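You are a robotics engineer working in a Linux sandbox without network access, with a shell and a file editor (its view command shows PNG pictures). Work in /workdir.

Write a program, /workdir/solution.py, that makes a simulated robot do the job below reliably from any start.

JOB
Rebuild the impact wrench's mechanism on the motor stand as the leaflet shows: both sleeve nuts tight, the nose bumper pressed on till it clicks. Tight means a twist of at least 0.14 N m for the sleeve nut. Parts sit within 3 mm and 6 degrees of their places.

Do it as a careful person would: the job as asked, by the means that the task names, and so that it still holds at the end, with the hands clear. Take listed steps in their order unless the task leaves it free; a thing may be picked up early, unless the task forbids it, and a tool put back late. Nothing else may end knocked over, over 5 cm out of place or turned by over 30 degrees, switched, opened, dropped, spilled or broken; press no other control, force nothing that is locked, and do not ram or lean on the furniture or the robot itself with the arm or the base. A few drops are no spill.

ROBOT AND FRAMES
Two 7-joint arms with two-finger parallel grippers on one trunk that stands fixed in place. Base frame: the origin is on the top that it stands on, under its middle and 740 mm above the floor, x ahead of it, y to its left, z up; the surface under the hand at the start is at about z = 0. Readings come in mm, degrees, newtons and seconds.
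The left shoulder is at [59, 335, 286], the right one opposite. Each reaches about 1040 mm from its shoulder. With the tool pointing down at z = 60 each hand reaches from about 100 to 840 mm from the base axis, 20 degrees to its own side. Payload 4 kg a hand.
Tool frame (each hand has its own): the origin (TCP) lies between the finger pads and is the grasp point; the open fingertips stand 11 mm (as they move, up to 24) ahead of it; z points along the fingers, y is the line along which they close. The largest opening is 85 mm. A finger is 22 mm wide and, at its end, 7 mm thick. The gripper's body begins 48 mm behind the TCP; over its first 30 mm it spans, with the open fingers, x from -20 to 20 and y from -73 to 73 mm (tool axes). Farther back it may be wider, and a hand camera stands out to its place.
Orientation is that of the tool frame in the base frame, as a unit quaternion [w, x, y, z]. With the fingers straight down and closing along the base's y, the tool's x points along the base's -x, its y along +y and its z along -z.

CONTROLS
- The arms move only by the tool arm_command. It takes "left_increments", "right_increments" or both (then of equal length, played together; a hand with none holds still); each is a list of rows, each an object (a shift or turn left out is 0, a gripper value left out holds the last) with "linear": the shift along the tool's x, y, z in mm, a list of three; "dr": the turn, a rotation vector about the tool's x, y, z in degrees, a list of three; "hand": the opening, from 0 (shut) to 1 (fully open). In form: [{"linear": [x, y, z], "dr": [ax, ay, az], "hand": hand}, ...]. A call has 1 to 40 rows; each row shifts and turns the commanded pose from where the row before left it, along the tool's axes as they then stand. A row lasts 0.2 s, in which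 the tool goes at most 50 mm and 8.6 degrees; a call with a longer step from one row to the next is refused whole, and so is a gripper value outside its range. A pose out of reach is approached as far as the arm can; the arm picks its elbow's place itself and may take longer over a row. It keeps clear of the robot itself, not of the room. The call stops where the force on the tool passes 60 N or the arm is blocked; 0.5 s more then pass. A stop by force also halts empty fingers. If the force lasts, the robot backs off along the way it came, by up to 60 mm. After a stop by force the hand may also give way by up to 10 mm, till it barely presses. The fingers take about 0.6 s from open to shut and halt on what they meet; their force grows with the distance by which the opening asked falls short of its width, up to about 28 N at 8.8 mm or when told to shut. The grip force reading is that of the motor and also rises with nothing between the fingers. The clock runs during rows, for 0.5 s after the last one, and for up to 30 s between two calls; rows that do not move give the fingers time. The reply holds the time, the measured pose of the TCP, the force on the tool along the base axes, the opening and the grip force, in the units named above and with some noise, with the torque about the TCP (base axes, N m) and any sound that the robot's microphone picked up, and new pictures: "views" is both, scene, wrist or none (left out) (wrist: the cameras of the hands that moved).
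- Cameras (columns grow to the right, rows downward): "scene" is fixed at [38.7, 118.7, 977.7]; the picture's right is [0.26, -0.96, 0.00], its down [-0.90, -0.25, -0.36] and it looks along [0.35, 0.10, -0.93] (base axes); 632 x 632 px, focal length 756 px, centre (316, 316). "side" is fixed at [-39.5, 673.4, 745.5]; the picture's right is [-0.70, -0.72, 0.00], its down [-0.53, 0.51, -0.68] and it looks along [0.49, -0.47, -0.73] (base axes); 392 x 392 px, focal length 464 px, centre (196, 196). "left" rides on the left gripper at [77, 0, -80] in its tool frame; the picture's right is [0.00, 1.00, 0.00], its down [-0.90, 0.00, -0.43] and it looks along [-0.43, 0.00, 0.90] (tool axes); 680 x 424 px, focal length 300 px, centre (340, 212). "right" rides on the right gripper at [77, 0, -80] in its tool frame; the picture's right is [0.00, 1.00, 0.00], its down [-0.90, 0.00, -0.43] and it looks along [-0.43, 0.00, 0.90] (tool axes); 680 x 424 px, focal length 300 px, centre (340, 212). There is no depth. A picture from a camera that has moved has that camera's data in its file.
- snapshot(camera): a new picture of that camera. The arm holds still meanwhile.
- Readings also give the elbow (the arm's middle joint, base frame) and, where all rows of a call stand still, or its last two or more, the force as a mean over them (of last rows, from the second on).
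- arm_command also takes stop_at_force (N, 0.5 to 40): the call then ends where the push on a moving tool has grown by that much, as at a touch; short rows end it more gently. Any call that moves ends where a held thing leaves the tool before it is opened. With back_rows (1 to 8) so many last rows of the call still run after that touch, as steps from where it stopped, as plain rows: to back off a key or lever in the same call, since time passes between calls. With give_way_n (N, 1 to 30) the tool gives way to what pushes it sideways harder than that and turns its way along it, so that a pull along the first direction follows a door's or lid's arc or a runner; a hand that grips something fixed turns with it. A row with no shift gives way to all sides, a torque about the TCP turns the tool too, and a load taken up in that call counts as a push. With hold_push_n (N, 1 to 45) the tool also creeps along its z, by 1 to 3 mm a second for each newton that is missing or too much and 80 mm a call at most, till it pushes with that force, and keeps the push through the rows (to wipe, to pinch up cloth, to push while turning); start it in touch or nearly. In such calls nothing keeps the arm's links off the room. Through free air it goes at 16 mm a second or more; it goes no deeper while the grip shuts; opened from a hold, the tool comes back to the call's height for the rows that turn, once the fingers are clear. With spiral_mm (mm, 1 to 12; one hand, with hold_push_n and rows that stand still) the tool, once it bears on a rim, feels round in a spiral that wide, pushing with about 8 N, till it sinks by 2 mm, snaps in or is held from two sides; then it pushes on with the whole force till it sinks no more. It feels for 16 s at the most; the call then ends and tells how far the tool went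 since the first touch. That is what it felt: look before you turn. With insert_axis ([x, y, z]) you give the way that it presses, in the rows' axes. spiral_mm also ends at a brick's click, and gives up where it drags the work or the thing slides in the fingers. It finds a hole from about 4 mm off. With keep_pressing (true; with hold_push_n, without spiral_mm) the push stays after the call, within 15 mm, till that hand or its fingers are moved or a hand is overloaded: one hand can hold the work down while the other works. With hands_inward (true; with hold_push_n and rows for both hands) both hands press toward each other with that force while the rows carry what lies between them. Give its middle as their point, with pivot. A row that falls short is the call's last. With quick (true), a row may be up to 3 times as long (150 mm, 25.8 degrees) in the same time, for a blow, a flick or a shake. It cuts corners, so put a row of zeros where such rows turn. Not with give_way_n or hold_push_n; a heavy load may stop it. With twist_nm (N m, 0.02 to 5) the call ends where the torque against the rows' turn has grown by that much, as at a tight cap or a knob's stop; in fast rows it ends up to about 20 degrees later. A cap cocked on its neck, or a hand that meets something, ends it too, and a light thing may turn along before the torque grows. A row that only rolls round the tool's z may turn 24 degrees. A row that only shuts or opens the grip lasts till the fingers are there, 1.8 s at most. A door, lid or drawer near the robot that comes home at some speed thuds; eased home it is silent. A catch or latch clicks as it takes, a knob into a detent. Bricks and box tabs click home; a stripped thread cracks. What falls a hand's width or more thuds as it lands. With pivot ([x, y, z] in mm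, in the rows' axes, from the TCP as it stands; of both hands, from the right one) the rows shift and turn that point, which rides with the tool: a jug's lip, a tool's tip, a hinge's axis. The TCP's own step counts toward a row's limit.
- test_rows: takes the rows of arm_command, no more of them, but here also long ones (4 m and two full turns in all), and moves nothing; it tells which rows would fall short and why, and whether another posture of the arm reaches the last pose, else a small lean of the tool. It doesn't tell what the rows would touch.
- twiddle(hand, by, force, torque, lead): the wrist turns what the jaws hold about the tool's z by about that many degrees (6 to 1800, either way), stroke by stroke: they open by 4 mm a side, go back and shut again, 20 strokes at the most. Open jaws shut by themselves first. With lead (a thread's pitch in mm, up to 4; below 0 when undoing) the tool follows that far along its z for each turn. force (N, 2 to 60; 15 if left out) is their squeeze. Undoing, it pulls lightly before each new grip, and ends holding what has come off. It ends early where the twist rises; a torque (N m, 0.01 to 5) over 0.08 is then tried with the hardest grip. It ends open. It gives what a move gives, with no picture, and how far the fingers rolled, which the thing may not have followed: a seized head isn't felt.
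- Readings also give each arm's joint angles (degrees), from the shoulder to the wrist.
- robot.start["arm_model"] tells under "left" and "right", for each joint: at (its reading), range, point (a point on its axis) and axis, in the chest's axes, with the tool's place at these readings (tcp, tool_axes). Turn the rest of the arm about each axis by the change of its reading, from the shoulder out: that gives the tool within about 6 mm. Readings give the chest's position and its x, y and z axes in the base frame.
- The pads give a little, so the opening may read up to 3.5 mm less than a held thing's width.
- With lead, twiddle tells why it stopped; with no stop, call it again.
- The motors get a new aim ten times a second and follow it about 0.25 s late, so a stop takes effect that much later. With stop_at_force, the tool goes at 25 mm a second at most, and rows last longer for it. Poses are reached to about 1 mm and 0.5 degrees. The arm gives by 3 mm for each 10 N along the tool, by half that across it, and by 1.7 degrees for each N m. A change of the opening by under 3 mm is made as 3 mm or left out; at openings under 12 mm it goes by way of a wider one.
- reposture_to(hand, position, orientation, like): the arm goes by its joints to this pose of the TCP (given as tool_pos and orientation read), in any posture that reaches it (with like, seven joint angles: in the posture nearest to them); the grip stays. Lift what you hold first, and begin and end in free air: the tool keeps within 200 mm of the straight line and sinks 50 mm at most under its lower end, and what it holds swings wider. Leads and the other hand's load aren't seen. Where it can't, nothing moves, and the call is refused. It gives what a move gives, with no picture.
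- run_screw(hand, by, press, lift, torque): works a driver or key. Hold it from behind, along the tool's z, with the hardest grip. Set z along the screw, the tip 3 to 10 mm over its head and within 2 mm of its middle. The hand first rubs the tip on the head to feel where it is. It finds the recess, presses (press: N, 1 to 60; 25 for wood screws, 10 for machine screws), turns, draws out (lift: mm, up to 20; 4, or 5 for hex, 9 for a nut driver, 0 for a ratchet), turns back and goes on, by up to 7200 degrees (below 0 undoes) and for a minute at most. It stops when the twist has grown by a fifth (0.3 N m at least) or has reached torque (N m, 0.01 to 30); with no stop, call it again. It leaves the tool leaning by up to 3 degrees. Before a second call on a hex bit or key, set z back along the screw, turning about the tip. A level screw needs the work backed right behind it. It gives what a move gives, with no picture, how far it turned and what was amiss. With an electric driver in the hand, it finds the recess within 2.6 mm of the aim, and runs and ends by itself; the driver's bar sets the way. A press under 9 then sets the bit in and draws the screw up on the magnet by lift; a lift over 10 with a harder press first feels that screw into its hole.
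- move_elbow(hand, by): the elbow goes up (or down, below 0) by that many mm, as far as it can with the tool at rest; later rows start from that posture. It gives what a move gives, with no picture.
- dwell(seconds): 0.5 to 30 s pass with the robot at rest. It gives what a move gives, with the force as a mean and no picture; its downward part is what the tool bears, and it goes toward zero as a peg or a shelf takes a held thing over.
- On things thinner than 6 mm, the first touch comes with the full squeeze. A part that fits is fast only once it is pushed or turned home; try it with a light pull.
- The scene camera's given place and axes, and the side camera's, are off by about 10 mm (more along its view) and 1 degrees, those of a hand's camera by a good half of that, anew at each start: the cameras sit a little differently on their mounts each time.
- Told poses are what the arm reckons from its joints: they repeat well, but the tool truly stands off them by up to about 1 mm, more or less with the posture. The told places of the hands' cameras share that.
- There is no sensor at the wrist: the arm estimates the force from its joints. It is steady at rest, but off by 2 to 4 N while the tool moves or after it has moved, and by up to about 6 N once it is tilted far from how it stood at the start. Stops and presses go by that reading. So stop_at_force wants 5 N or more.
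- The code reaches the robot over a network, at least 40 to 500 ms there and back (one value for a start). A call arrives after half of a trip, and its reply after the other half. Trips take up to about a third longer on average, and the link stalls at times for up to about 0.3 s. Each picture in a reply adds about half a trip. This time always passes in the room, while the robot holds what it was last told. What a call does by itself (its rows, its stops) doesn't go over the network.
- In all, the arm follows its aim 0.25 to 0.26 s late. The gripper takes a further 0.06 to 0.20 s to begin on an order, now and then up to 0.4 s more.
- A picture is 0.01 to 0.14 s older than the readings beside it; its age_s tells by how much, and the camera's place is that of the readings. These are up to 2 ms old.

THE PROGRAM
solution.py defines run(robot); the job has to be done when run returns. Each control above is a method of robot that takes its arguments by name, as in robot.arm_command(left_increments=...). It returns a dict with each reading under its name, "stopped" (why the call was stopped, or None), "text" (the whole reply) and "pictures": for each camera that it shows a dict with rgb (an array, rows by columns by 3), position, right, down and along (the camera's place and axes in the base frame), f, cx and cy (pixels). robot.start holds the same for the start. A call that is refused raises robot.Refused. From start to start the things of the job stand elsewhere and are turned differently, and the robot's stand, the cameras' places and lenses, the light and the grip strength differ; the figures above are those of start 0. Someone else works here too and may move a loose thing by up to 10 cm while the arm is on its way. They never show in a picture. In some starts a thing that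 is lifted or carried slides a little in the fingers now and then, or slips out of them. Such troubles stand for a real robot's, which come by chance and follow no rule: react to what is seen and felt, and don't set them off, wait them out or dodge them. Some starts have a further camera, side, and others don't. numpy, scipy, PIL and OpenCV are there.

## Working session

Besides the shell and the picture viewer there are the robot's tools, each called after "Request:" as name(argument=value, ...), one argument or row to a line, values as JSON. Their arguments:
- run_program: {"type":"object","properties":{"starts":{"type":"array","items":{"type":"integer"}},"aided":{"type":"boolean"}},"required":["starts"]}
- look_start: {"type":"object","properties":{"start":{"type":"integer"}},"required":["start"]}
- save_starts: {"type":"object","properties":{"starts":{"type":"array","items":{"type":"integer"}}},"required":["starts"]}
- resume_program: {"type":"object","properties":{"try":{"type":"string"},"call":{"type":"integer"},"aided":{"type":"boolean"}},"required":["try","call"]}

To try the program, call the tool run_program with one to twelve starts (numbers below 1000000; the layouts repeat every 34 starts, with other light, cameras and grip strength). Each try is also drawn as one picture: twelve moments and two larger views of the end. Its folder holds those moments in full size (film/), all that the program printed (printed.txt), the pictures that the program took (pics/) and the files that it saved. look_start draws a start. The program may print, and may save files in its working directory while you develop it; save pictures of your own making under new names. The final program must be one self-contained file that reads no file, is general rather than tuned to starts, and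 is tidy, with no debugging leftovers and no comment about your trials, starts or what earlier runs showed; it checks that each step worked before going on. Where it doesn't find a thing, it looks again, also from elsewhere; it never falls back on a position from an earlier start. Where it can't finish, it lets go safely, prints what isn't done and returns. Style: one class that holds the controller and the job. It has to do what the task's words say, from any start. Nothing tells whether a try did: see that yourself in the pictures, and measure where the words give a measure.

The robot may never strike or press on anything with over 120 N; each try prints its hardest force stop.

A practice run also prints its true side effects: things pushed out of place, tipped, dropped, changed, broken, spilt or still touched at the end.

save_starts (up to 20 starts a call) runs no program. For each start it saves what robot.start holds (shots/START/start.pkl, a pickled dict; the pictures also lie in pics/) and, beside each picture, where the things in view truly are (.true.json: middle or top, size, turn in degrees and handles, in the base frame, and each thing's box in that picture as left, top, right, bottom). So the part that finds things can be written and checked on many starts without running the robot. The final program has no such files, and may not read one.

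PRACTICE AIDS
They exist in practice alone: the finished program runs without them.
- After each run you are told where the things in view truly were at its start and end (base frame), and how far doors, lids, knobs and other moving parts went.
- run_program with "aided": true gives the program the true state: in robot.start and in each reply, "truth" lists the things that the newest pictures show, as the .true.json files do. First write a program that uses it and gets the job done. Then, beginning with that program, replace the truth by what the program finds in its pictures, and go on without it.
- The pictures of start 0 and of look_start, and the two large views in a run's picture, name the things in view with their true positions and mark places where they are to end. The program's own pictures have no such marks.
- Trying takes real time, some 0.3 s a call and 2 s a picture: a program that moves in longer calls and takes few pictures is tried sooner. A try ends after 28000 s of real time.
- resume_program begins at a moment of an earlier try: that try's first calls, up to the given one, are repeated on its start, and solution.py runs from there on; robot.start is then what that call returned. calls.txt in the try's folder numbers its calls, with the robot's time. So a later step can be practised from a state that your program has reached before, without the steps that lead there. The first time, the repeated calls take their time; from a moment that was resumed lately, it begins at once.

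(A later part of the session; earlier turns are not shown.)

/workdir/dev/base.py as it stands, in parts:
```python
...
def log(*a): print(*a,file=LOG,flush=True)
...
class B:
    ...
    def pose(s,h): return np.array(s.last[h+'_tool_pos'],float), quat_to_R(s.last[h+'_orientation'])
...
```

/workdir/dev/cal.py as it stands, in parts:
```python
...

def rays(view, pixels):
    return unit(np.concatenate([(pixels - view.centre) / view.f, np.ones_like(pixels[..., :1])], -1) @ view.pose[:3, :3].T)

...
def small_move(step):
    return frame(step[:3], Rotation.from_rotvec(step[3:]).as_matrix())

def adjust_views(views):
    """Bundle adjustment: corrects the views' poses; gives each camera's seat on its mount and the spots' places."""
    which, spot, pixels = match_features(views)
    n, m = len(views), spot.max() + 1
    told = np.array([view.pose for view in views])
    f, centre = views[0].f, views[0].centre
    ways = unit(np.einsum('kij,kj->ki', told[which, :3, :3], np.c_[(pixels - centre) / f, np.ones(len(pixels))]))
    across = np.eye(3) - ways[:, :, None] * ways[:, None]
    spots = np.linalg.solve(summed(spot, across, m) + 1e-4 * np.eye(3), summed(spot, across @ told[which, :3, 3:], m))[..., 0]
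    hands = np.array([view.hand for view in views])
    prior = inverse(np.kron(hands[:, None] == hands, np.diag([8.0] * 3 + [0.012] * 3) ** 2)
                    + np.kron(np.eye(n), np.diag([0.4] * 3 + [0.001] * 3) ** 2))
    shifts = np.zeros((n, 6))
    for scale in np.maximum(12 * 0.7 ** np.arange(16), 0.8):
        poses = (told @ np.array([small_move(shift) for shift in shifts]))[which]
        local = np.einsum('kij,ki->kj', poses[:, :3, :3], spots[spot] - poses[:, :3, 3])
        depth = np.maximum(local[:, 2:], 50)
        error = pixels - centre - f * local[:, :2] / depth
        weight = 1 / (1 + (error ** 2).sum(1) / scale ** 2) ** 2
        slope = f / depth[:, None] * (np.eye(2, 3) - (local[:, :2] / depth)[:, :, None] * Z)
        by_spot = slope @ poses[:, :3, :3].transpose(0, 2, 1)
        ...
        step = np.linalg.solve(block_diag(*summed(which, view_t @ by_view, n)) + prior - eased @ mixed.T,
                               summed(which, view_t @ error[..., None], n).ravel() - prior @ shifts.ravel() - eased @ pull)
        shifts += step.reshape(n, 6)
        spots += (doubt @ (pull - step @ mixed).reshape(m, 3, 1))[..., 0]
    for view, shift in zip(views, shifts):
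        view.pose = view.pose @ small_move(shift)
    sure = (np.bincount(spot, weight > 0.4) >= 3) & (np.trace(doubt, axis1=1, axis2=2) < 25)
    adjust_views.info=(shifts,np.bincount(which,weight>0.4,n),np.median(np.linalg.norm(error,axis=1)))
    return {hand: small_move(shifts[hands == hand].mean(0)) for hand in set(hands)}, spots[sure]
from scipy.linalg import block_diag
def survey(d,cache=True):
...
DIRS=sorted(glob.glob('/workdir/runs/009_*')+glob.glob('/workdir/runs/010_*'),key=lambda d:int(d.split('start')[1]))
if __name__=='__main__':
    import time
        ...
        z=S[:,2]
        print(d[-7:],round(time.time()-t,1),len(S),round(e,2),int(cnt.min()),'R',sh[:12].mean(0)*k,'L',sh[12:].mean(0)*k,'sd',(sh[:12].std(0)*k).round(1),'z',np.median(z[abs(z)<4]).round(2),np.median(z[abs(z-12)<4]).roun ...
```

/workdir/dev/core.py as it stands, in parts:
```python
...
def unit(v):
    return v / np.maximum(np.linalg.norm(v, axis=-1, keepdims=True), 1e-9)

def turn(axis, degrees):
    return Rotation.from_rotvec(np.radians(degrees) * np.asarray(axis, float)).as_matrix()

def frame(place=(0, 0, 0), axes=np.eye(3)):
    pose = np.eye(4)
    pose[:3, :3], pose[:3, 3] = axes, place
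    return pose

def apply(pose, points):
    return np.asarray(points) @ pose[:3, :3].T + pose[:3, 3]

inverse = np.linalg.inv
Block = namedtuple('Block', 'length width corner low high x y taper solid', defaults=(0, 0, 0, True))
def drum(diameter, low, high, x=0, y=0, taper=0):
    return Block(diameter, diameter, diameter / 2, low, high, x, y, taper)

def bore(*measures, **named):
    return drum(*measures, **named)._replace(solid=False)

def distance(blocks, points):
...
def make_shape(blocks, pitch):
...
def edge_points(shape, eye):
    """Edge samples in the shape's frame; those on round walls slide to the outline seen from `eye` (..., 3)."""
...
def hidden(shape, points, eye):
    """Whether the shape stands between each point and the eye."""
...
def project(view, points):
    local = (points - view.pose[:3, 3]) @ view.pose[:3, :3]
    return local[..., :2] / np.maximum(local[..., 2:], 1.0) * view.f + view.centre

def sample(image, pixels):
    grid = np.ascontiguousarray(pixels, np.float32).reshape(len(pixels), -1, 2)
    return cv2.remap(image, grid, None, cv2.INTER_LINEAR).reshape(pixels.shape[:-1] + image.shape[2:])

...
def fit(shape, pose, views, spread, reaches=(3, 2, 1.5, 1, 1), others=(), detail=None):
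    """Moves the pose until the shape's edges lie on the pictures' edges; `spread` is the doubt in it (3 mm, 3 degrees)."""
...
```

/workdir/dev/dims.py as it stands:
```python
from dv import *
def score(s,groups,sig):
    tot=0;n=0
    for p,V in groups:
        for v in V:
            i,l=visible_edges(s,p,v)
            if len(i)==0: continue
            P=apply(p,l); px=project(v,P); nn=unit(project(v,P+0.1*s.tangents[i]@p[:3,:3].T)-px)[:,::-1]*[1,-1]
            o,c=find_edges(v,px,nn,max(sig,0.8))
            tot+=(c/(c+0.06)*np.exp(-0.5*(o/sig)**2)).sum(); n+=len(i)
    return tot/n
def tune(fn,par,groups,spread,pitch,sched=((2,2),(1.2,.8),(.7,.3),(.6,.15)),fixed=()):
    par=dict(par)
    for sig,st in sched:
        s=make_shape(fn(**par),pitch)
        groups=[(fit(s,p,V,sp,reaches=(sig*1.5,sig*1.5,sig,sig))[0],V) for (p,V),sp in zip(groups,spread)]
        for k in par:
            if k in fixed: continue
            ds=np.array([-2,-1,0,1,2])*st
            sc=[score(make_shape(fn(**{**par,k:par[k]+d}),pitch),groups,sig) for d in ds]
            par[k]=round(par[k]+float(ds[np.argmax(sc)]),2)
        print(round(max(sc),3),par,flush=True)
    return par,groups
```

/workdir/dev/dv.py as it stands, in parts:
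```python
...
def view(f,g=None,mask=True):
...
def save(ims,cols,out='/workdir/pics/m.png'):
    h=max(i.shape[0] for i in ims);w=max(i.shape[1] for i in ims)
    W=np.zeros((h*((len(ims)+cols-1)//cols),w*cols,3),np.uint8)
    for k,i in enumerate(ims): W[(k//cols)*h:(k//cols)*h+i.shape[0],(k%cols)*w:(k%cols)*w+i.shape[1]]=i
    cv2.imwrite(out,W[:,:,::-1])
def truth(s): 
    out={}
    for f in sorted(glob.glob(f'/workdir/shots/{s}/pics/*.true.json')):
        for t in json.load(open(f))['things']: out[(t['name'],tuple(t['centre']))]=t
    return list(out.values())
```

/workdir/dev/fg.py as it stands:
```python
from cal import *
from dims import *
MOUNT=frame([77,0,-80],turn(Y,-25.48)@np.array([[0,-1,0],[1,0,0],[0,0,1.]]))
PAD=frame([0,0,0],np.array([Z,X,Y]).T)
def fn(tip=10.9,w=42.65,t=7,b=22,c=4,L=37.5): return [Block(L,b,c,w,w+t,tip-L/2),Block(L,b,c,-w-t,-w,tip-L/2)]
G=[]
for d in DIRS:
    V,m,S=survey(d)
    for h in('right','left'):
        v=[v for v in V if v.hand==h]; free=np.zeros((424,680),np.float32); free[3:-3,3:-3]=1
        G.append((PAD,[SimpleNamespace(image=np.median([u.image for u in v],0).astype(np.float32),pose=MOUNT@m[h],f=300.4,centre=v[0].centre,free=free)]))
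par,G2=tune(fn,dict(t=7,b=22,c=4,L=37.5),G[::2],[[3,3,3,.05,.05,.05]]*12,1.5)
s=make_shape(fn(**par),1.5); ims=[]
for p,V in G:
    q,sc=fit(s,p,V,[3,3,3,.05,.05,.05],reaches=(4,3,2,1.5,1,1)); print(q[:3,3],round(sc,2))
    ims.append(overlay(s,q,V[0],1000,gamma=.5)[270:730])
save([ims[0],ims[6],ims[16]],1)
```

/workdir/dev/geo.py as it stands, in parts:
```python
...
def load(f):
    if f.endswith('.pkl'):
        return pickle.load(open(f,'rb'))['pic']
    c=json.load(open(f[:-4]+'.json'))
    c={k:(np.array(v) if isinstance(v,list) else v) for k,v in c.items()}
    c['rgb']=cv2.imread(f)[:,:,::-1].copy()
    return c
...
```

View /workdir/pics/m.png

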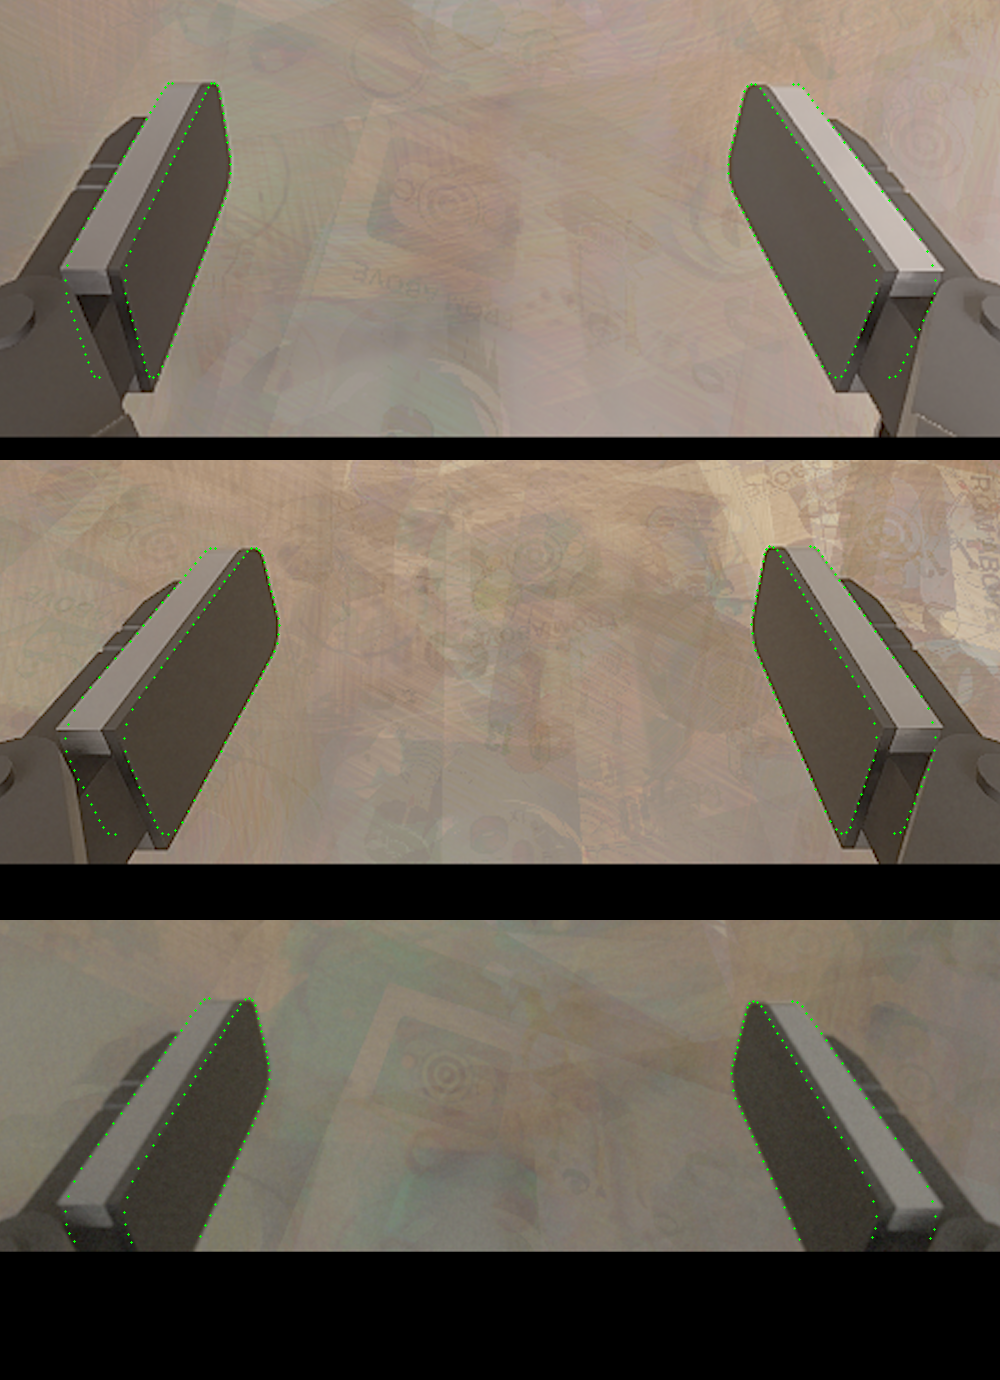

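```bash
cd /workdir/dev && python3 - <<'EOF'
s=open('cal.py').read()
s=s.replace("""    hands = np.array([view.hand for view in views])
    prior = inverse(np.kron(hands[:, None] == hands, np.diag([8.0] * 3 + [0.012] * 3) ** 2)
                    + np.kron(np.eye(n), np.diag([0.4] * 3 + [0.001] * 3) ** 2))
""","""    shared = np.vstack([np.kron([view.hand == hand for hand in SIDE],
                                np.c_[np.eye(6), np.r_[view.pose[:3, :3].T, np.zeros((3, 3))]]) for view in views])
    shared_doubt = np.tile([10.0] * 3 + [0.012] * 3 + [1.0] * 3, 2) ** 2
    prior = inverse(shared * shared_doubt @ shared.T + np.diag(np.tile([0.4] * 3 + [0.001] * 3, n) ** 2))
""")
s=s.replace("""    return {hand: small_move(shifts[hands == hand].mean(0)) for hand in set(hands)}, spots[sure]""","""    errors = (shared_doubt * (shared.T @ prior @ shifts.ravel())).reshape(2, 9)
    adjust_views.errors=errors
    return {hand: (small_move(error[:6]), error[6:]) for hand, error in zip(SIDE, errors)}, spots[sure]""")
s=s.replace("def rays(","SIDE={'left':1,'right':-1}\ndef rays(")
s=s.replace("""'R',sh[:12].mean(0)*k,'L',sh[12:].mean(0)*k,'sd',(sh[:12].std(0)*k).round(1)""","""'L',adjust_views.errors[0,[0,1,2,6,7,8]],'R',adjust_views.errors[1,[0,1,2,6,7,8]]""")
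open('cal.py','w').write(s)
EOF
python3 cal.py; sed -i 's/MOUNT@m\[h\]/MOUNT@m[h][0]/; s/^par,G2=.*/par={"t": 6.7, "b": 21.85, "c": 4.6, "L": 37.5}/; s/print(q\[:3,3\],round(sc,2))/print(q[2,3].round(1),end=" ")/' fg.py; python3 fg.py
cat > ort.py <<'EOF'
from cal import *
gx,gy=np.meshgrid(np.arange(600,40,-1.),np.arange(600,-600,-1.),indexing='ij')
def stack(V,z):
    P=np.stack([gx,gy,gx*0+z],-1); C=[];W=[]
    for v in V:
        u=project(v,P); d=np.linalg.norm(P-v.pose[:3,3],axis=-1)
        C.append(sample(v.image,u)); W.append((sample(v.free,u)>.99)&(d<520))
    return np.array(C),np.array(W)
if __name__=='__main__':
  ims=[]
  for k in sys.argv[1:]:
    d=[d for d in DIRS if d.endswith('start'+k)][0]; V,m,S=survey(d); z=np.median(S[abs(S[:,2]-12)<5,2])
    C,W=stack(V,z); M=np.ma.median(np.ma.array(C,mask=np.repeat(~W[...,None],3,-1)),0).filled(0)
    im=(M*255).astype(np.uint8)
    for p in S[S[:,2]>18]: cv2.circle(im,(int(600-p[1]),int(600-p[0])),2,(255,0,255),-1)
    ims.append(im)
  save(ims,1)
EOF
python3 ort.py 17 32 22
```

```text
_start0 2.6 786 0.15 86 L [-2.34  0.34  7.05 -0.19 -0.53  0.16] R [-7.55  0.65  0.06  0.21  0.52 -0.17] z -0.22 11.71
_start1 2.8 670 0.18 100 L [  6.64   1.21 -19.01   0.45  -0.42   0.15] R [-0.22 -2.35 -4.3  -0.45  0.44 -0.14] z 0.11 11.6
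_start3 3.1 565 0.18 45 L [ 1.06  3.14 -6.88 -0.14  0.08  0.2 ] R [-5.85 -0.83  3.75  0.09 -0.11 -0.2 ] z -0.18 11.83
_start9 3.0 678 0.18 49 L [-1.39 -1.79  3.72  0.96 -1.04  0.12] R [ 5.04  4.98  9.41 -0.97  1.04 -0.14] z 1.06 13.04
start10 2.8 924 0.15 76 L [0.67 0.28 9.97 0.24 0.48 0.22] R [ 6.93  3.08  4.14 -0.26 -0.48 -0.22] z -0.68 11.32
start11 2.9 696 0.17 82 L [ 0.23  1.07  7.34 -0.26 -0.24  0.33] R [ 3.55 -8.29  0.42  0.26  0.26 -0.33] z 0.04 11.96
start13 2.8 643 0.2 79 L [-0.78 -2.57 -0.33  0.36 -0.08  0.24] R [ 8.83  2.4  12.76 -0.33  0.1  -0.25] z 0.17 12.02
start14 2.6 798 0.15 107 L [-0.27 -0.8   3.19 -0.18  0.08  0.28] R [ 0.24 -1.6  -4.11  0.21 -0.11 -0.28] z -0.14 12.32
start17 3.0 580 0.17 26 L [-4.47  4.21 -4.83  0.29 -1.08 -0.24] R [-0.28 -2.63 14.12 -0.34  1.05  0.22] z -0.26 12.26
start22 3.3 524 0.19 36 L [-2.87  4.78 -0.39 -0.71  0.26  0.17] R [-0.7   2.87 -1.38  0.7  -0.24 -0.18] z -0.01 11.83
start29 3.1 575 0.22 49 L [-0.86 -3.84  4.13  0.6  -0.03  0.26] R [ 1.77 -0.49  4.62 -0.59 -0.   -0.27] z -0.18 11.88
start32 2.9 1004 0.18 134 L [-1.08  1.65 -1.05 -0.42 -0.05  0.34] R [-5.4  -4.48  7.27  0.42  0.03 -0.35] z -0.49 11.77
0.3 -0.2 0.3 -4.6 0.3 -0.6 -0.5 -0.7 0.9 0.1 0.4 -0.1 0.1 -0.4 0.1 -0.4 0.1 -0.9 0.4 -0.4 0.5 -0.2 0.4 -0.4 
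```

View /workdir/pics/m.png

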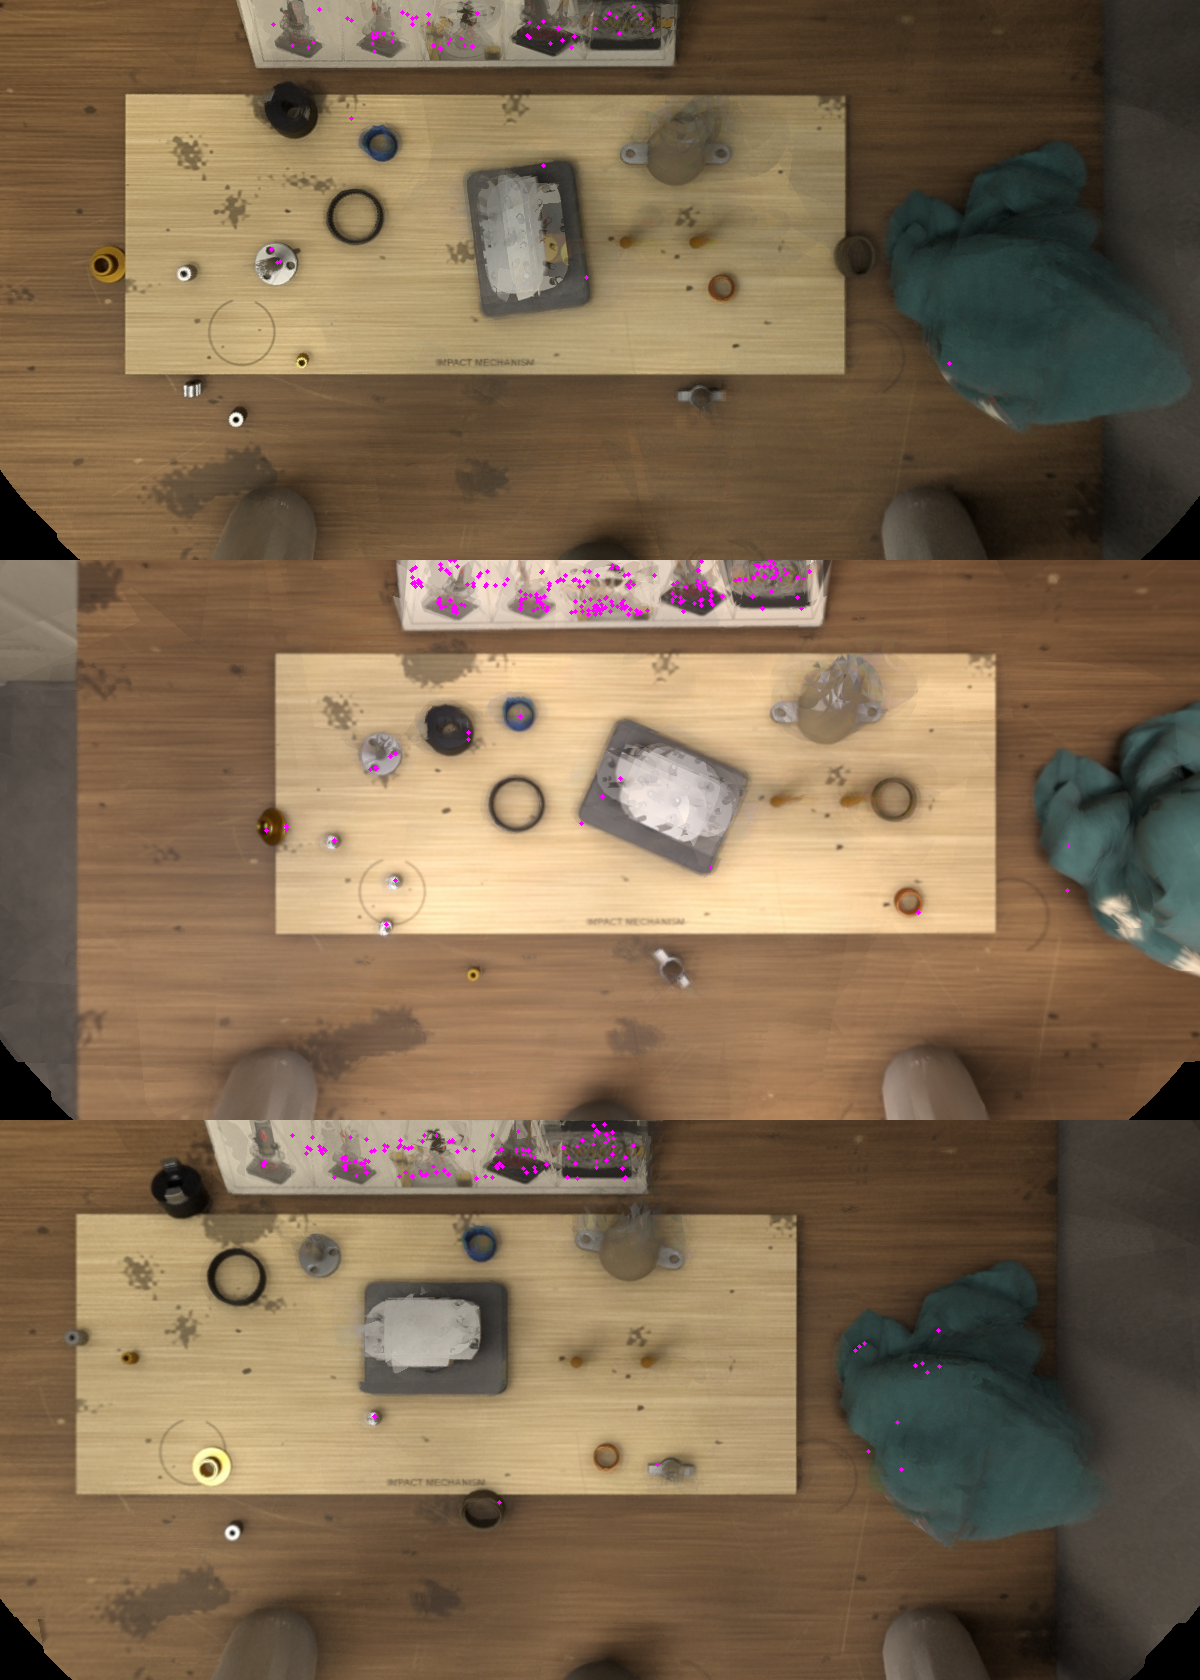

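```bash
cd /workdir/dev && grep -E '\] -?[0-9.]+ [1-9][0-9]* \[' ../all.txt | awk '{$1=$1};1' | sed 's/\.0//g' | cut -c1-90 | sort | awk '{print}' | sed -E 's/\[([0-9]+), ([0-9]+), ([0-9]+)\] (-?[0-9]+) /\4 t/' | tr '\n' ';' ; echo; cat > shapes1.py <<'EOF'
from core import *
PINS = [14.5 * np.array([np.cos(a), np.sin(a)]) for a in np.radians([90, 210, 330])]
STUDS = [(-46, 0), (46, 0)]
B = {
    'stand': [Block(144, 110, 10, 0, 14), drum(60, 14, 63), Block(114, 66, 23.3, 63, 70), drum(5, 70, 80)]
             + [drum(5, 70, 86.6, *at) for at in PINS] + [drum(6, 70, 87, *at) for at in STUDS],
    'sun': [drum(11, 0, 12), bore(6.4, 0, 12)],
    'planet': [drum(14.9, 0, 12), bore(6.4, 0, 12)],
    'ring': [drum(54.5, 0, 12), bore(47.6, 0, 12)],
    'shaft': [drum(42, 0, 6), drum(13.8, 6, 54.4), drum(6.6, 54.4, 61.5)] + [bore(7.6, 0, 6, *at) for at in PINS],
    'seat': [drum(37, 0, 3.6), drum(19.8, 3.6, 13), bore(15, 0, 13)],
    'spring': [drum(31.1, 1, 21), bore(23.4, 1, 21)],
    'hammer': [drum(46, 0, 22), bore(15.1, 0, 22)] + [Block(8, 12, 0, 22, 29, x) for x in (-18.5, 18.5)],
    'anvil': [Block(9.4, 46, 0, 0, 7.8), drum(22, 0, 7.8), drum(18, 7.8, 33), Block(12.4, 12.4, 0, 33, 49), bore(7.6, 0, 8)],
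    'bushing': [drum(26, 0, 11), bore(19.8, 0, 11)],
    'case': [Block(112, 19, 9.5, 0, 5), drum(61, 0, 80), drum(61, 80, 84, taper=-6.8), drum(33.2, 84, 96), bore(57, 0, 78), bore(19, 78, 96)]
            + [bore(9, 0, 5, *at) for at in STUDS],
    'nut': [drum(11.8, 0, 72), drum(20.7, 72, 86)],
    'bumper': [drum(42, 0.3, 12.6), bore(35, 0.3, 12.6)],
}
PERIOD={'stand':360,'shaft':120,'hammer':180,'anvil':180,'case':180}
SH={k:make_shape(b,{'stand':3,'case':3,'sun':1,'planet':1.2}.get(k,2)) for k,b in B.items()}
SH['board']=make_shape([Block(280,720,0,0,12)],12)
for k,s in SH.items(): s.period=PERIOD.get(k,0); s.aspects=None
NAME={'stand':'motor stand','sun':'sun gear','planet':'planet gear','ring':'ring gear','shaft':'cam shaft','seat':'spring seat','spring':'hammer spring','hammer':'impact hammer','anvil':'square drive anvil','bushing':'bronze bushing','case':'hammer case','nut':'sleeve nut','bumper':'nose bumper'}
EOF
cat > det.py <<'EOF'
from cal import *
from shapes1 import *
import time

def edge_field(image, blur=1.0):
    """Edge direction per pixel as a doubled-angle vector, of length near 1 where the contrast is good."""
    smooth = cv2.GaussianBlur(image, (0, 0), 0.7)
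    smooth = np.log(smooth + 0.25)
    u, v = cv2.Sobel(smooth, -1, 1, 0) / 8, cv2.Sobel(smooth, -1, 0, 1) / 8
    uu, vv, uv = (u * u).mean(2), (v * v).mean(2), (u * v).mean(2)
    return cv2.GaussianBlur(np.dstack([vv - uu, -2 * uv]) / (uu + vv + 0.025 ** 2)[..., None], (0, 0), blur)

ASPECT=12
def aspects(shape):
    """For each direction of view, 64 of the edge samples that show, ordered so that any first few are well spread."""
    if shape.aspects is None:
        rise, round_ = np.radians(np.meshgrid(np.arange(6, 180, 12), np.arange(-174, 180, 12), indexing='ij'))
        eyes = shape.middle + max(330, 3 * shape.reach) * np.stack([np.sin(rise) * np.cos(round_), np.sin(rise) * np.sin(round_), np.cos(rise)], -1).reshape(-1, 3)
        points = edge_points(shape, eyes)
        seen = ~hidden(shape, points, eyes[:, None]) & (distance(shape.blocks, points) > -0.1)
        share = np.arange(64) * 0.618034 % 1
        picks = np.array([np.flatnonzero(row)[(share * row.sum()).astype(int)] for row in seen])
        shape.aspects = np.concatenate([np.take_along_axis(points, picks[..., None], 1), shape.tangents[picks]], 2).astype(np.float32)
    return shape.aspects

def likeness(shape, poses, views, samples=64, nearest=6):
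    """How well the pictures' edges bear out each of many poses, from about 0 to 1."""
    middles = poses[:, :3, :3] @ shape.middle + poses[:, :3, 3]
    spans = np.array([np.linalg.norm(middles - view.pose[:3, 3], axis=1)
                      + 1e4 * (lookup(view.free, project(view, middles)) < 1) * (shape.reach<200) for view in views])
    limit = np.minimum(np.sort(spans, 0)[min(nearest, len(views)) - 1], 650)
    total, count = np.zeros((2, len(poses)))
    for view, span in zip(views, spans):
        use = np.flatnonzero(span <= limit)
        if len(use) == 0: continue
        local = (inverse(view.pose) @ poses[use]).astype(np.float32)
        spin = local[:, :3, :3].transpose(0, 2, 1)
        eye = unit(-(spin @ local[:, :3, 3:])[..., 0] - shape.middle)
        rise, round_ = np.degrees(np.arccos(eye[:, 2] * 0.9999)) // 12, (np.degrees(np.arctan2(eye[:, 1], eye[:, 0])) + 180) // 12 % 30
        edges = aspects(shape)[(rise * 30 + round_).astype(int), :samples]
        points, tangents = edges[..., :3] @ spin + local[:, None, :3, 3], edges[..., 3:] @ spin
        slant = points[..., :2] / np.maximum(points[..., 2:], 1)
        u, v = np.moveaxis(tangents[..., :2] - slant * tangents[..., 2:], -1, 0)
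        field = lookup(view.field, slant * view.f + np.float32(view.centre))
        total[use] += ((field[..., 0] * (u * u - v * v) + field[..., 1] * 2 * u * v) / (u * u + v * v + 1e-3)).sum(1)
        count[use] += field[..., 2].sum(1)
    return total / (count + 0.5 * samples)

def lookup(image, pixels):
    grid = np.ascontiguousarray(pixels, np.float32).reshape(-1, 2)
    padded = np.resize(grid, (len(grid) // 1024 + 1, 1024, 2))
    return cv2.remap(image, padded, None, cv2.INTER_LINEAR).reshape(-1, *image.shape[2:])[:len(grid)].reshape(pixels.shape[:-1] + image.shape[2:])

def prep(V):
    for v in V: v.field=np.dstack([edge_field(v.image),v.free*0+1])*v.free[...,None]

def resting(shape, axes, places, floor):
    poses = np.tile(frame(axes=axes), (len(places), 1, 1))
    poses[:, :2, 3] = places - (axes @ shape.middle)[:2]
    poses[:, 2, 3] = floor - (edge_points(shape, axes[0] * 1e3) @ axes[2]).min()
    return poses

def grid(xs, ys): return np.stack(np.meshgrid(xs, ys), -1).reshape(-1, 2).astype(float)

def find_board(V):
    s=SH['board']; poses=resting(s,np.eye(3),grid(np.arange(270,430,2.5),np.arange(-250,250,2.5)),0)
    sc=likeness(s,poses,V[::2],32,12); p=poses[sc.argmax()]
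    p,q=fit(s,p,V,[3,3,1,.01,.01,1]); return p,sc.max()

def hypotheses(kind, places, board):
    shape=SH[kind]
    local = apply(inverse(board), np.c_[places, places[:, 0] * 0])[:, :2]
    beyond = abs(local) - [140, 360]
    floor = np.where(beyond.max(1) < 0, 12.0, 0.0)
    step = min(15, np.degrees(4 / shape.reach))
    yaws = np.arange(0, shape.period or 1, step)
    out = [resting(shape, turn(Z, yaw), places, floor) for yaw in yaws]
    if kind in ('stand','case','nut'): return np.vstack(out)
    if kind in ('sun','planet','bushing','spring','anvil'):
        out += [resting(shape, turn(Z, yaw) @ turn(Y, 94 if kind=='anvil' else 90), places, floor) for yaw in np.arange(0, 360 if kind=='anvil' else 180, step)]
    for axis, sign in itertools.product((0, 1), (-1, 1)):
        near = (sign * local[:, axis] > 0) & (beyond[:, axis] > -3) & (beyond[:, axis] < shape.reach) & (beyond[:, 1 - axis] < 5)
        hinge = np.cross(Z, board[:3, axis] * sign)
        out += [resting(shape, turn(hinge, tilt) @ turn(Z, yaw), places[near], 0) for tilt in (16, 27, 38) for yaw in yaws]
    return np.vstack(out)

def busy(V, places, pitch, shape2):
    P=np.c_[places,places[:,0]*0+10]; tot=0;n=0
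    for v in V:
        f=lookup(v.field,project(v,P))*(np.linalg.norm(P-v.pose[:3,3],axis=1)<520)[:,None]
        tot=tot+np.hypot(f[:,0],f[:,1]); n=n+f[:,2]
    return (tot/(n+.5)).reshape(shape2).astype(np.float32)

def search(kind,V,places,board,keep=8):
    shape=SH[kind]; poses=hypotheses(kind,places,board); n=len(poses)
    for samples,nearest,top in((12,2,20000),(24,4,2000),(64,6,2000)):
        sc=np.concatenate([likeness(shape,poses[i:i+50000],V,samples,nearest) for i in range(0,len(poses),50000)])
        poses=poses[np.argsort(-sc)[:top]]
    out=[]
    while len(poses) and len(out)<keep:
        p=poses[0]; mid=poses[:,:3,:3]@shape.middle+poses[:,:3,3]
        poses=poses[(np.linalg.norm(mid-mid[0],axis=1)>max(5,shape.reach*.3))|(abs(poses[:,:3,2]@p[:3,2])<0.9)]
        near=sorted([v for v in V if lookup(v.free,project(v,mid[:1]))[0]>0],key=lambda v:np.linalg.norm(v.pose[:3,3]-mid[0]))[:6]
        loose=.05 if p[2,2]>.999 else 6
        p,q=fit(shape,p,near,[3,3,.3 if loose<1 else 1.5,loose,loose,8],reaches=(2,1.5,1))
        out.append((likeness(shape,p[None],V)[0],q,p))
    return sorted(out,key=lambda o:-o[0]),n

def run1(d):
    V,m,S=survey(d); prep(V); t0=time.time(); s=int(d.split('start')[1])%34; T=truth(s)
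    board,sc=find_board(V); txt=[f'{s} board {board[:3,3]} {sc:.2f} {time.time()-t0:.1f}']
    xs,ys=np.arange(60,580,2.5),np.arange(-480,480,2.5)+board[1,3]; places=grid(xs,ys); b=busy(V,places,2.5,(len(ys),len(xs))); res={}
    for kind in NAME:
        r=int(min(SH[kind].reach,40)/2.5); dens=cv2.blur(b,(2*r+1,2*r+1)).ravel()
        tr=[t for t in T if t['name']==NAME[kind]]
        dt=min(dens[np.linalg.norm(places-t['centre'][:2],axis=1).argmin()] for t in tr); pc=(dens>dt).mean()
        ok=dens>np.quantile(dens,.85)
        t0=time.time(); out,n=search(kind,V,places[ok],board); res[kind]=out
        line=f'  {kind:8s} {pc:.2f} {n//1000}k {time.time()-t0:.1f}s '
        for l,q,p in out[:len(tr)+2]:
            mid=apply(p,SH[kind].middle); e=[np.linalg.norm(mid-t['centre']) for t in tr]; t=tr[np.argmin(e)]; tilt=np.degrees(np.arccos(p[2,2]))
            line+=f' [{l:.2f} {q:.2f} e{min(e):.1f} t{tilt:.0f}/{t["tilt"]}]' if min(e)<8 else f' ({l:.2f} {q:.2f} {mid[0]:.0f},{mid[1]:.0f} t{tilt:.0f})'
        txt.append(line)
    pickle.dump((board,res),open(d+'/det.pk','wb'))
    return '\n'.join(txt)
if __name__=='__main__':
    import multiprocessing as mp
    D=[d for d in DIRS if d.split('start')[1] in sys.argv[1:]] or DIRS
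    with mp.Pool(2) as P:
        for t in P.imap(run1,D): print(t,flush=True)
EOF
export OMP_NUM_THREADS=1 OPENBLAS_NUM_THREADS=1; time python3 det.py 17 32
```

```text
bronze bushing [166, -114, 12] 67 t35 [-3, 26];bronze bushing [167, 70, 12] -108 t38 [-3, 27];bronze bushing [213, -4, 13] -95 t90 [-5, 31];bronze bushing [325, -303, 13] -180 t46 [-1, 26];impact hammer [527, 417, 21] -164 t17 [-2, 43];nose bumper [160, -146, 13] -69 t20 [-3, 29];nose bumper [196, -300, 17] -4 t36 [-2, 36];nose bumper [210, 117, 13] -93 t20 [-1, 27];nose bumper [212, -314, 13] 157 t21 [-3, 29];nose bumper [220, -350, 16] 165 t30 [-2, 34];nose bumper [221, -473, 16] 49 t33 [-5, 38];nose bumper [309, -402, 16] -164 t30 [-3, 35];nose bumper [344, -255, 15] -153 t26 [-4, 33];planet gear [199, 247, 6] -74 t180 [0, 12];planet gear [203, 404, 6] -121 t180 [0, 12];planet gear [210, 408, 8] -89 t90 [-2, 18];planet gear [217, 359, 8] 107 t90 [0, 15];planet gear [314, 250, 6] 55 t180 [0, 12];planet gear [315, 341, 8] 2 t90 [-2, 18];planet gear [340, 333, 8] -1 t90 [-3, 19];spring seat [215, 374, 14] 124 t26 [-3, 31];spring seat [219, 171, 15] -38 t31 [-4, 34];spring seat [219, 418, 16] 117 t34 [-4, 35];spring seat [220, 431, 16] 64 t36 [-4, 36];spring seat [222, 356, 17] -99 t39 [-2, 36];spring seat [306, 484, 14] 144 t27 [-3, 32];spring seat [333, 330, 16] -164 t35 [-3, 34];spring seat [349, 529, 16] -149 t38 [-4, 37];spring seat [381, 438, 13] 99 t23 [-1, 27];square drive anvil [177, 0, 10] 64 t96 [-8, 27];square drive anvil [178, -330, 10] 159 t96 [-8, 27];square drive anvil [190, 24, 10] -113 t95 [-10, 30];square drive anvil [207, -140, 31] -105 t20 [-1, 63];square drive anvil [214, 130, 33] -80 t31 [-1, 67];square drive anvil [259, -340, 10] 59 t94 [-3, 23];square drive anvil [315, -528, 10]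 -66 t96 [-9, 28];square drive anvil [355, -429, 11] 37 t91 [-5, 28];square drive anvil [365, -330, 11] 8 t91 [-1, 24];
17 board [365.93 115.36  -0.32] 0.54 0.7
  stand    0.44 1833k 9.5s  (0.19 0.18 560,-2 t0) (0.17 0.17 458,546 t0) (0.17 0.13 563,98 t0)
  sun      0.01 162k 1.0s  (0.48 0.28 328,410 t0) [0.47 0.55 e1.2 t0/0] (0.41 0.24 180,366 t0)
  planet   0.01 163k 1.0s  [0.60 0.54 e1.8 t0/0] [0.56 0.50 e1.4 t0/0] (0.45 0.47 335,499 t0) (0.41 0.37 337,324 t90) [0.40 0.35 e1.9 t84/0]
  ring     0.00 22k 0.7s  [0.70 0.53 e0.9 t0/0] [0.45 0.21 e7.1 t0/0] (0.43 0.18 390,238 t0)
  shaft    0.08 514k 2.7s  [0.60 0.59 e1.0 t0/0] (0.25 0.18 335,500 t0) (0.25 0.13 385,242 t0)
  seat     0.00 19k 0.7s  [0.58 0.54 e1.5 t0/0] [0.57 0.47 e4.5 t11/0] (0.53 0.34 336,491 t18)
  spring   0.00 199k 1.2s  [0.72 0.53 e1.1 t0/0] [0.48 0.24 e4.5 t0/0] [0.44 0.24 e4.0 t0/0]
  hammer   0.03 497k 2.5s  [0.50 0.39 e1.0 t0/0] (0.37 0.26 382,244 t0) (0.23 0.21 338,326 t0)
  anvil    0.04 1312k 5.2s  [0.43 0.37 e1.3 t0/0] (0.26 0.15 563,-67 t0) (0.24 0.16 575,-50 t97)
  bushing  0.00 161k 1.0s  [0.63 0.44 e1.0 t0/0] (0.56 0.30 455,220 t0) (0.53 0.27 457,216 t0)
  case     0.21 694k 3.6s  [0.26 0.12 e7.0 t0/0] (0.15 0.13 540,-10 t0) (0.15 0.11 538,-43 t0)
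  nut      0.39 11k 0.5s  [0.59 0.33 e1.3 t0/0] (0.28 0.29 338,323 t0) (0.28 0.16 552,-68 t0) (0.24 0.14 567,-68 t0)
  bumper   0.02 20k 0.6s  [0.46 0.23 e0.9 t25/26] (0.43 0.13 343,-254 t0) (0.42 0.20 458,215 t0)
32 board [366.82 -35.17  -0.32] 0.59 0.7
  stand    0.30 1833k 9.8s  (0.19 0.13 578,-168 t0) (0.17 0.10 562,-78 t0) (0.16 0.09 562,22 t0)
  sun      0.02 161k 1.1s  [0.50 0.41 e1.1 t0/0] (0.49 0.25 320,267 t0) (0.41 0.25 235,212 t0)
  planet   0.01 162k 1.1s  [0.61 0.40 e1.0 t0/0] [0.55 0.48 e1.1 t0/0] [0.52 0.43 e0.9 t0/0] [0.35 0.23 e1.6 t92/0] (0.34 0.18 263,-308 t0)
  ring     0.00 20k 0.7s  [0.76 0.44 e0.9 t0/0] [0.51 0.14 e7.5 t0/0] [0.48 0.12 e7.5 t0/0]
  shaft    0.12 444k 2.6s  [0.52 0.45 e1.1 t0/0] (0.29 0.16 361,-291 t0) (0.24 0.13 336,345 t41)
  seat     0.00 17k 0.6s  (0.54 0.19 447,80 t0) [0.47 0.29 e1.8 t31/35] (0.41 0.15 358,-290 t0)
  spring   0.00 197k 1.2s  [0.73 0.50 e1.5 t0/0] [0.53 0.19 e5.3 t0/0] [0.50 0.16 e3.5 t0/0]
  hammer   0.01 445k 2.2s  [0.58 0.37 e0.9 t0/0] (0.39 0.25 356,83 t0) (0.32 0.15 362,-293 t0)
  anvil    0.10 1236k 5.2s  [0.45 0.35 e1.1 t0/0] (0.25 0.15 564,-215 t0) (0.21 0.13 578,-213 t0)
  bushing  0.00 160k 1.1s  [0.69 0.50 e1.2 t0/0] (0.62 0.18 445,80 t0) [0.55 0.23 e4.6 t0/0]
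  case     0.13 694k 3.6s  [0.57 0.36 e0.8 t0/0] (0.15 0.04 395,-500 t0) (0.14 0.10 535,-185 t0)
  nut      0.29 11k 0.5s  [0.52 0.33 e0.7 t0/0] (0.29 0.13 568,-214 t0) (0.26 0.16 547,-217 t0) (0.22 0.12 554,-130 t0)
  bumper   0.00 18k 0.6s  [0.63 0.40 e1.2 t0/0] [0.49 0.15 e5.8 t0/0] (0.45 0.11 449,83 t0)
real	0m32.787s
user	1m0.382s
sys	0m3.154s
```

```bash
cd /workdir/dev && python3 - <<'EOF'
s=open('det.py').read()
s=s.replace("def likeness(shape, poses, views, samples=64, nearest=6):","def likeness(shape, poses, views, samples=64, nearest=6, rough=False):")
s=s.replace("lookup(view.field, slant","lookup(view.rough if rough else view.field, slant")
s=s.replace("v.free*0+1])*v.free[...,None]","v.free*0+1])*v.free[...,None]; v.rough=cv2.GaussianBlur(v.field,(0,0),2.5)")
s=s.replace("step = min(15, np.degrees(4 / shape.reach))","step = 5 if kind in ('stand','case') else 12")
s=s.replace("for samples,nearest,top in((12,2,20000),(24,4,2000),(64,6,2000)):","big=kind in('stand','case')\n    for samples,nearest,top in((12,2,20000),(24,4,2000),(64,6,2000)):")
s=s.replace("V,samples,nearest) for","V,samples,nearest,big) for")
s=s.replace("reaches=(2,1.5,1))","reaches=(4,3,2,1.5,1) if big else (2,1.5,1))")
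s=s.replace("ok=dens>np.quantile(dens,.85)","ok=dens>np.quantile(dens,.8)\n        if kind in('stand','case'): ok=(np.arange(len(places))%len(xs)%2==0)&(np.arange(len(places))//len(xs)%2==0)&(abs(places-board[:2,3])<[170,390]).all(1)\n        if kind=='nut': ok=dens>-1")
s=s.replace("keep=8","keep=12")
open('det.py','w').write(s)
EOF
export OMP_NUM_THREADS=1 OPENBLAS_NUM_THREADS=1; time python3 det.py > det.txt; grep -E 'stand|case|nut' det.txt | cut -c1-100 | head -12
cat > col.py <<'EOF'
from det import *
rng=np.random.default_rng(0)
for k,s in SH.items():
    P=s.middle+rng.uniform(-1,1,(200000,3))*s.reach; P=P[distance(s.blocks,P)<-.9]; s.core=P[:60]
def tint(shape,pose,V):
    P=apply(pose,shape.core); mid=P.mean(0)
    near=sorted([v for v in V if lookup(v.free,project(v,mid[None]))[0]>0],key=lambda v:np.linalg.norm(v.pose[:3,3]-mid))[:6]
    C=np.vstack([np.log(lookup(v.image,project(v,P))+.04)-v.wood for v in near])
    return np.median(np.c_[C[:,1],C[:,0]-C[:,1],C[:,1]-C[:,2]],0)
def load1(d):
    V,m,S=survey(d); board,res=pickle.load(open(d+'/det.pk','rb'))
    P=apply(board,np.c_[grid(np.arange(-120,121,10),np.arange(-340,341,10)),np.full(25*69,12)])
    for h in SIDE:
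        C=np.vstack([lookup(v.image,project(v,P))[lookup(v.free,project(v,P))>.99] for v in V if v.hand==h]); w=np.log(np.median(C,0)+.04)
        for v in V:
            if v.hand==h: v.wood=w
    return V,board,res
if __name__=='__main__':
  R={}
  for d in DIRS:
    V,board,res=load1(d); s=int(d.split('start')[1]); T=truth(s)
    for kind,out in res.items():
        for t in [t for t in T if t['name']==NAME[kind]]:
            c=[(l+q,p,l,q) for l,q,p in out if np.linalg.norm(apply(p,SH[kind].middle)-t['centre'])<4.5]
            if not c: print('MISS',s,kind,t['centre'],t['tilt']); continue
            _,p,l,q=max(c,key=lambda c:c[0]); R.setdefault(kind,[]).append(np.r_[l,q,tint(SH[kind],p,V)])
            tilt=np.degrees(np.arccos(p[2,2]))
            if abs(tilt-t['tilt']%180)>6: print('TILT',s,kind,round(tilt),t['tilt'],round(l,2),round(q,2))
  for k,r in R.items(): r=np.array(r); print(f'{k:8s}',r.min(0),np.median(r,0),r.max(0))
EOF
python3 col.py
```

```text
  stand    0.21 763k 6.5s  [0.65 0.58 e1.7 t0/0] (0.21 0.18 340,156 t0) (0.20 0.17 400,144 t0)
  case     0.25 381k 3.9s  [0.57 0.45 e0.4 t0/0] (0.14 0.14 530,-16 t0) (0.14 0.14 535,10 t0)
  nut      0.32 79k 0.9s  [0.60 0.49 e0.3 t0/0] [0.59 0.54 e0.3 t0/0] (0.28 0.16 555,-39 t0) (0.22 0
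  stand    0.31 758k 6.3s  [0.62 0.62 e1.7 t0/0] (0.21 0.20 314,78 t0) (0.21 0.22 257,97 t0)
  case     0.12 379k 3.8s  [0.55 0.41 e0.6 t0/0] (0.14 0.14 486,-31 t0) (0.13 0.12 485,-7 t0)
  nut      0.54 79k 0.9s  [0.62 0.48 e0.5 t0/0] [0.59 0.43 e0.6 t0/0] (0.27 0.20 500,-66 t0) (0.23 0
  stand    0.21 758k 5.9s  [0.63 0.60 e1.7 t0/0] (0.25 0.21 373,193 t0) (0.22 0.22 315,191 t0)
  case     0.20 379k 3.0s  [0.55 0.40 e0.5 t0/0] (0.15 0.14 530,3 t0) (0.15 0.10 360,293 t0)
  nut      0.34 79k 0.8s  [0.59 0.49 e0.4 t0/0] [0.59 0.47 e0.5 t0/0] (0.28 0.15 560,-48 t0) (0.27 0
  stand    0.98 758k 5.9s  [0.63 0.65 e1.4 t0/0] (0.19 0.21 380,-66 t0) (0.15 0.17 535,68 t0)
  case     0.47 379k 3.1s  [0.54 0.43 e1.0 t0/0] (0.14 0.18 350,89 t0) (0.13 0.16 531,-127 t0)
  nut      0.62 79k 0.8s  [0.61 0.67 e0.8 t0/0] [0.57 0.63 e0.7 t0/0] (0.28 0.18 570,-237 t0) (0.26 
stand    [ 0.62  0.46  0.06 -0.1  -0.24] [ 0.63  0.59  0.13 -0.1  -0.23] [ 0.65  0.74  0.2  -0.1  -0.22]
sun      [ 0.45  0.31 -0.72 -0.09 -0.  ] [ 0.5   0.47 -0.31  0.05  0.39] [0.54 0.56 0.35 0.18 0.61]
planet   [ 0.37  0.37 -0.5  -0.15 -0.27] [ 0.58  0.47  0.17 -0.11 -0.24] [ 0.66  0.54  0.48 -0.06 -0.17]
ring     [ 0.7   0.4  -1.44 -0.07 -0.24] [ 0.74  0.52 -0.85 -0.06 -0.22] [ 0.76  0.6  -0.78  0.03 -0.08]
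shaft    [ 0.46  0.37 -0.47 -0.11 -0.24] [ 0.58  0.52 -0.2  -0.09 -0.22] [ 0.61  0.6   0.11 -0.03 -0.13]
seat     [ 0.47  0.29 -1.24 -0.15 -0.12] [0.65 0.52 0.07 0.09 0.64] [0.73 0.68 0.45 0.27 0.93]
spring   [ 0.7   0.44 -0.89 -0.42 -0.65] [ 0.72  0.51 -0.79 -0.36 -0.62] [ 0.73  0.61 -0.66 -0.31 -0.57]
hammer   [ 0.41  0.3  -1.84 -0.1  -0.28] [ 0.54  0.38 -1.28 -0.08 -0.26] [ 0.57  0.45 -0.59 -0.07 -0.22]
anvil    [ 0.21  0.2  -0.95 -0.09 -0.22] [ 0.38  0.39 -0.62 -0.05 -0.17] [ 0.45  0.52 -0.3   0.01 -0.05]
bushing  [ 0.5   0.4  -1.38  0.13  0.11] [ 0.66  0.53 -0.69  0.31  0.35] [0.78 0.62 0.05 0.51 0.41]
case     [ 0.51  0.3  -0.41 -0.09 -0.23] [ 0.55  0.42 -0.31 -0.09 -0.22] [ 0.58  0.48 -0.16 -0.08 -0.21]
nut      [ 0.52  0.33 -0.57 -0.16  0.22] [ 0.59  0.48 -0.21  0.14  0.48] [0.64 0.67 0.38 0.2  0.64]
bumper   [ 0.43  0.2  -1.1   0.01 -0.02] [ 0.58  0.38 -0.89  0.02 -0.01] [ 0.71  0.57 -0.6   0.03  0.01]
real	2m47.656s
user	5m20.166s
sys	0m8.486s
```

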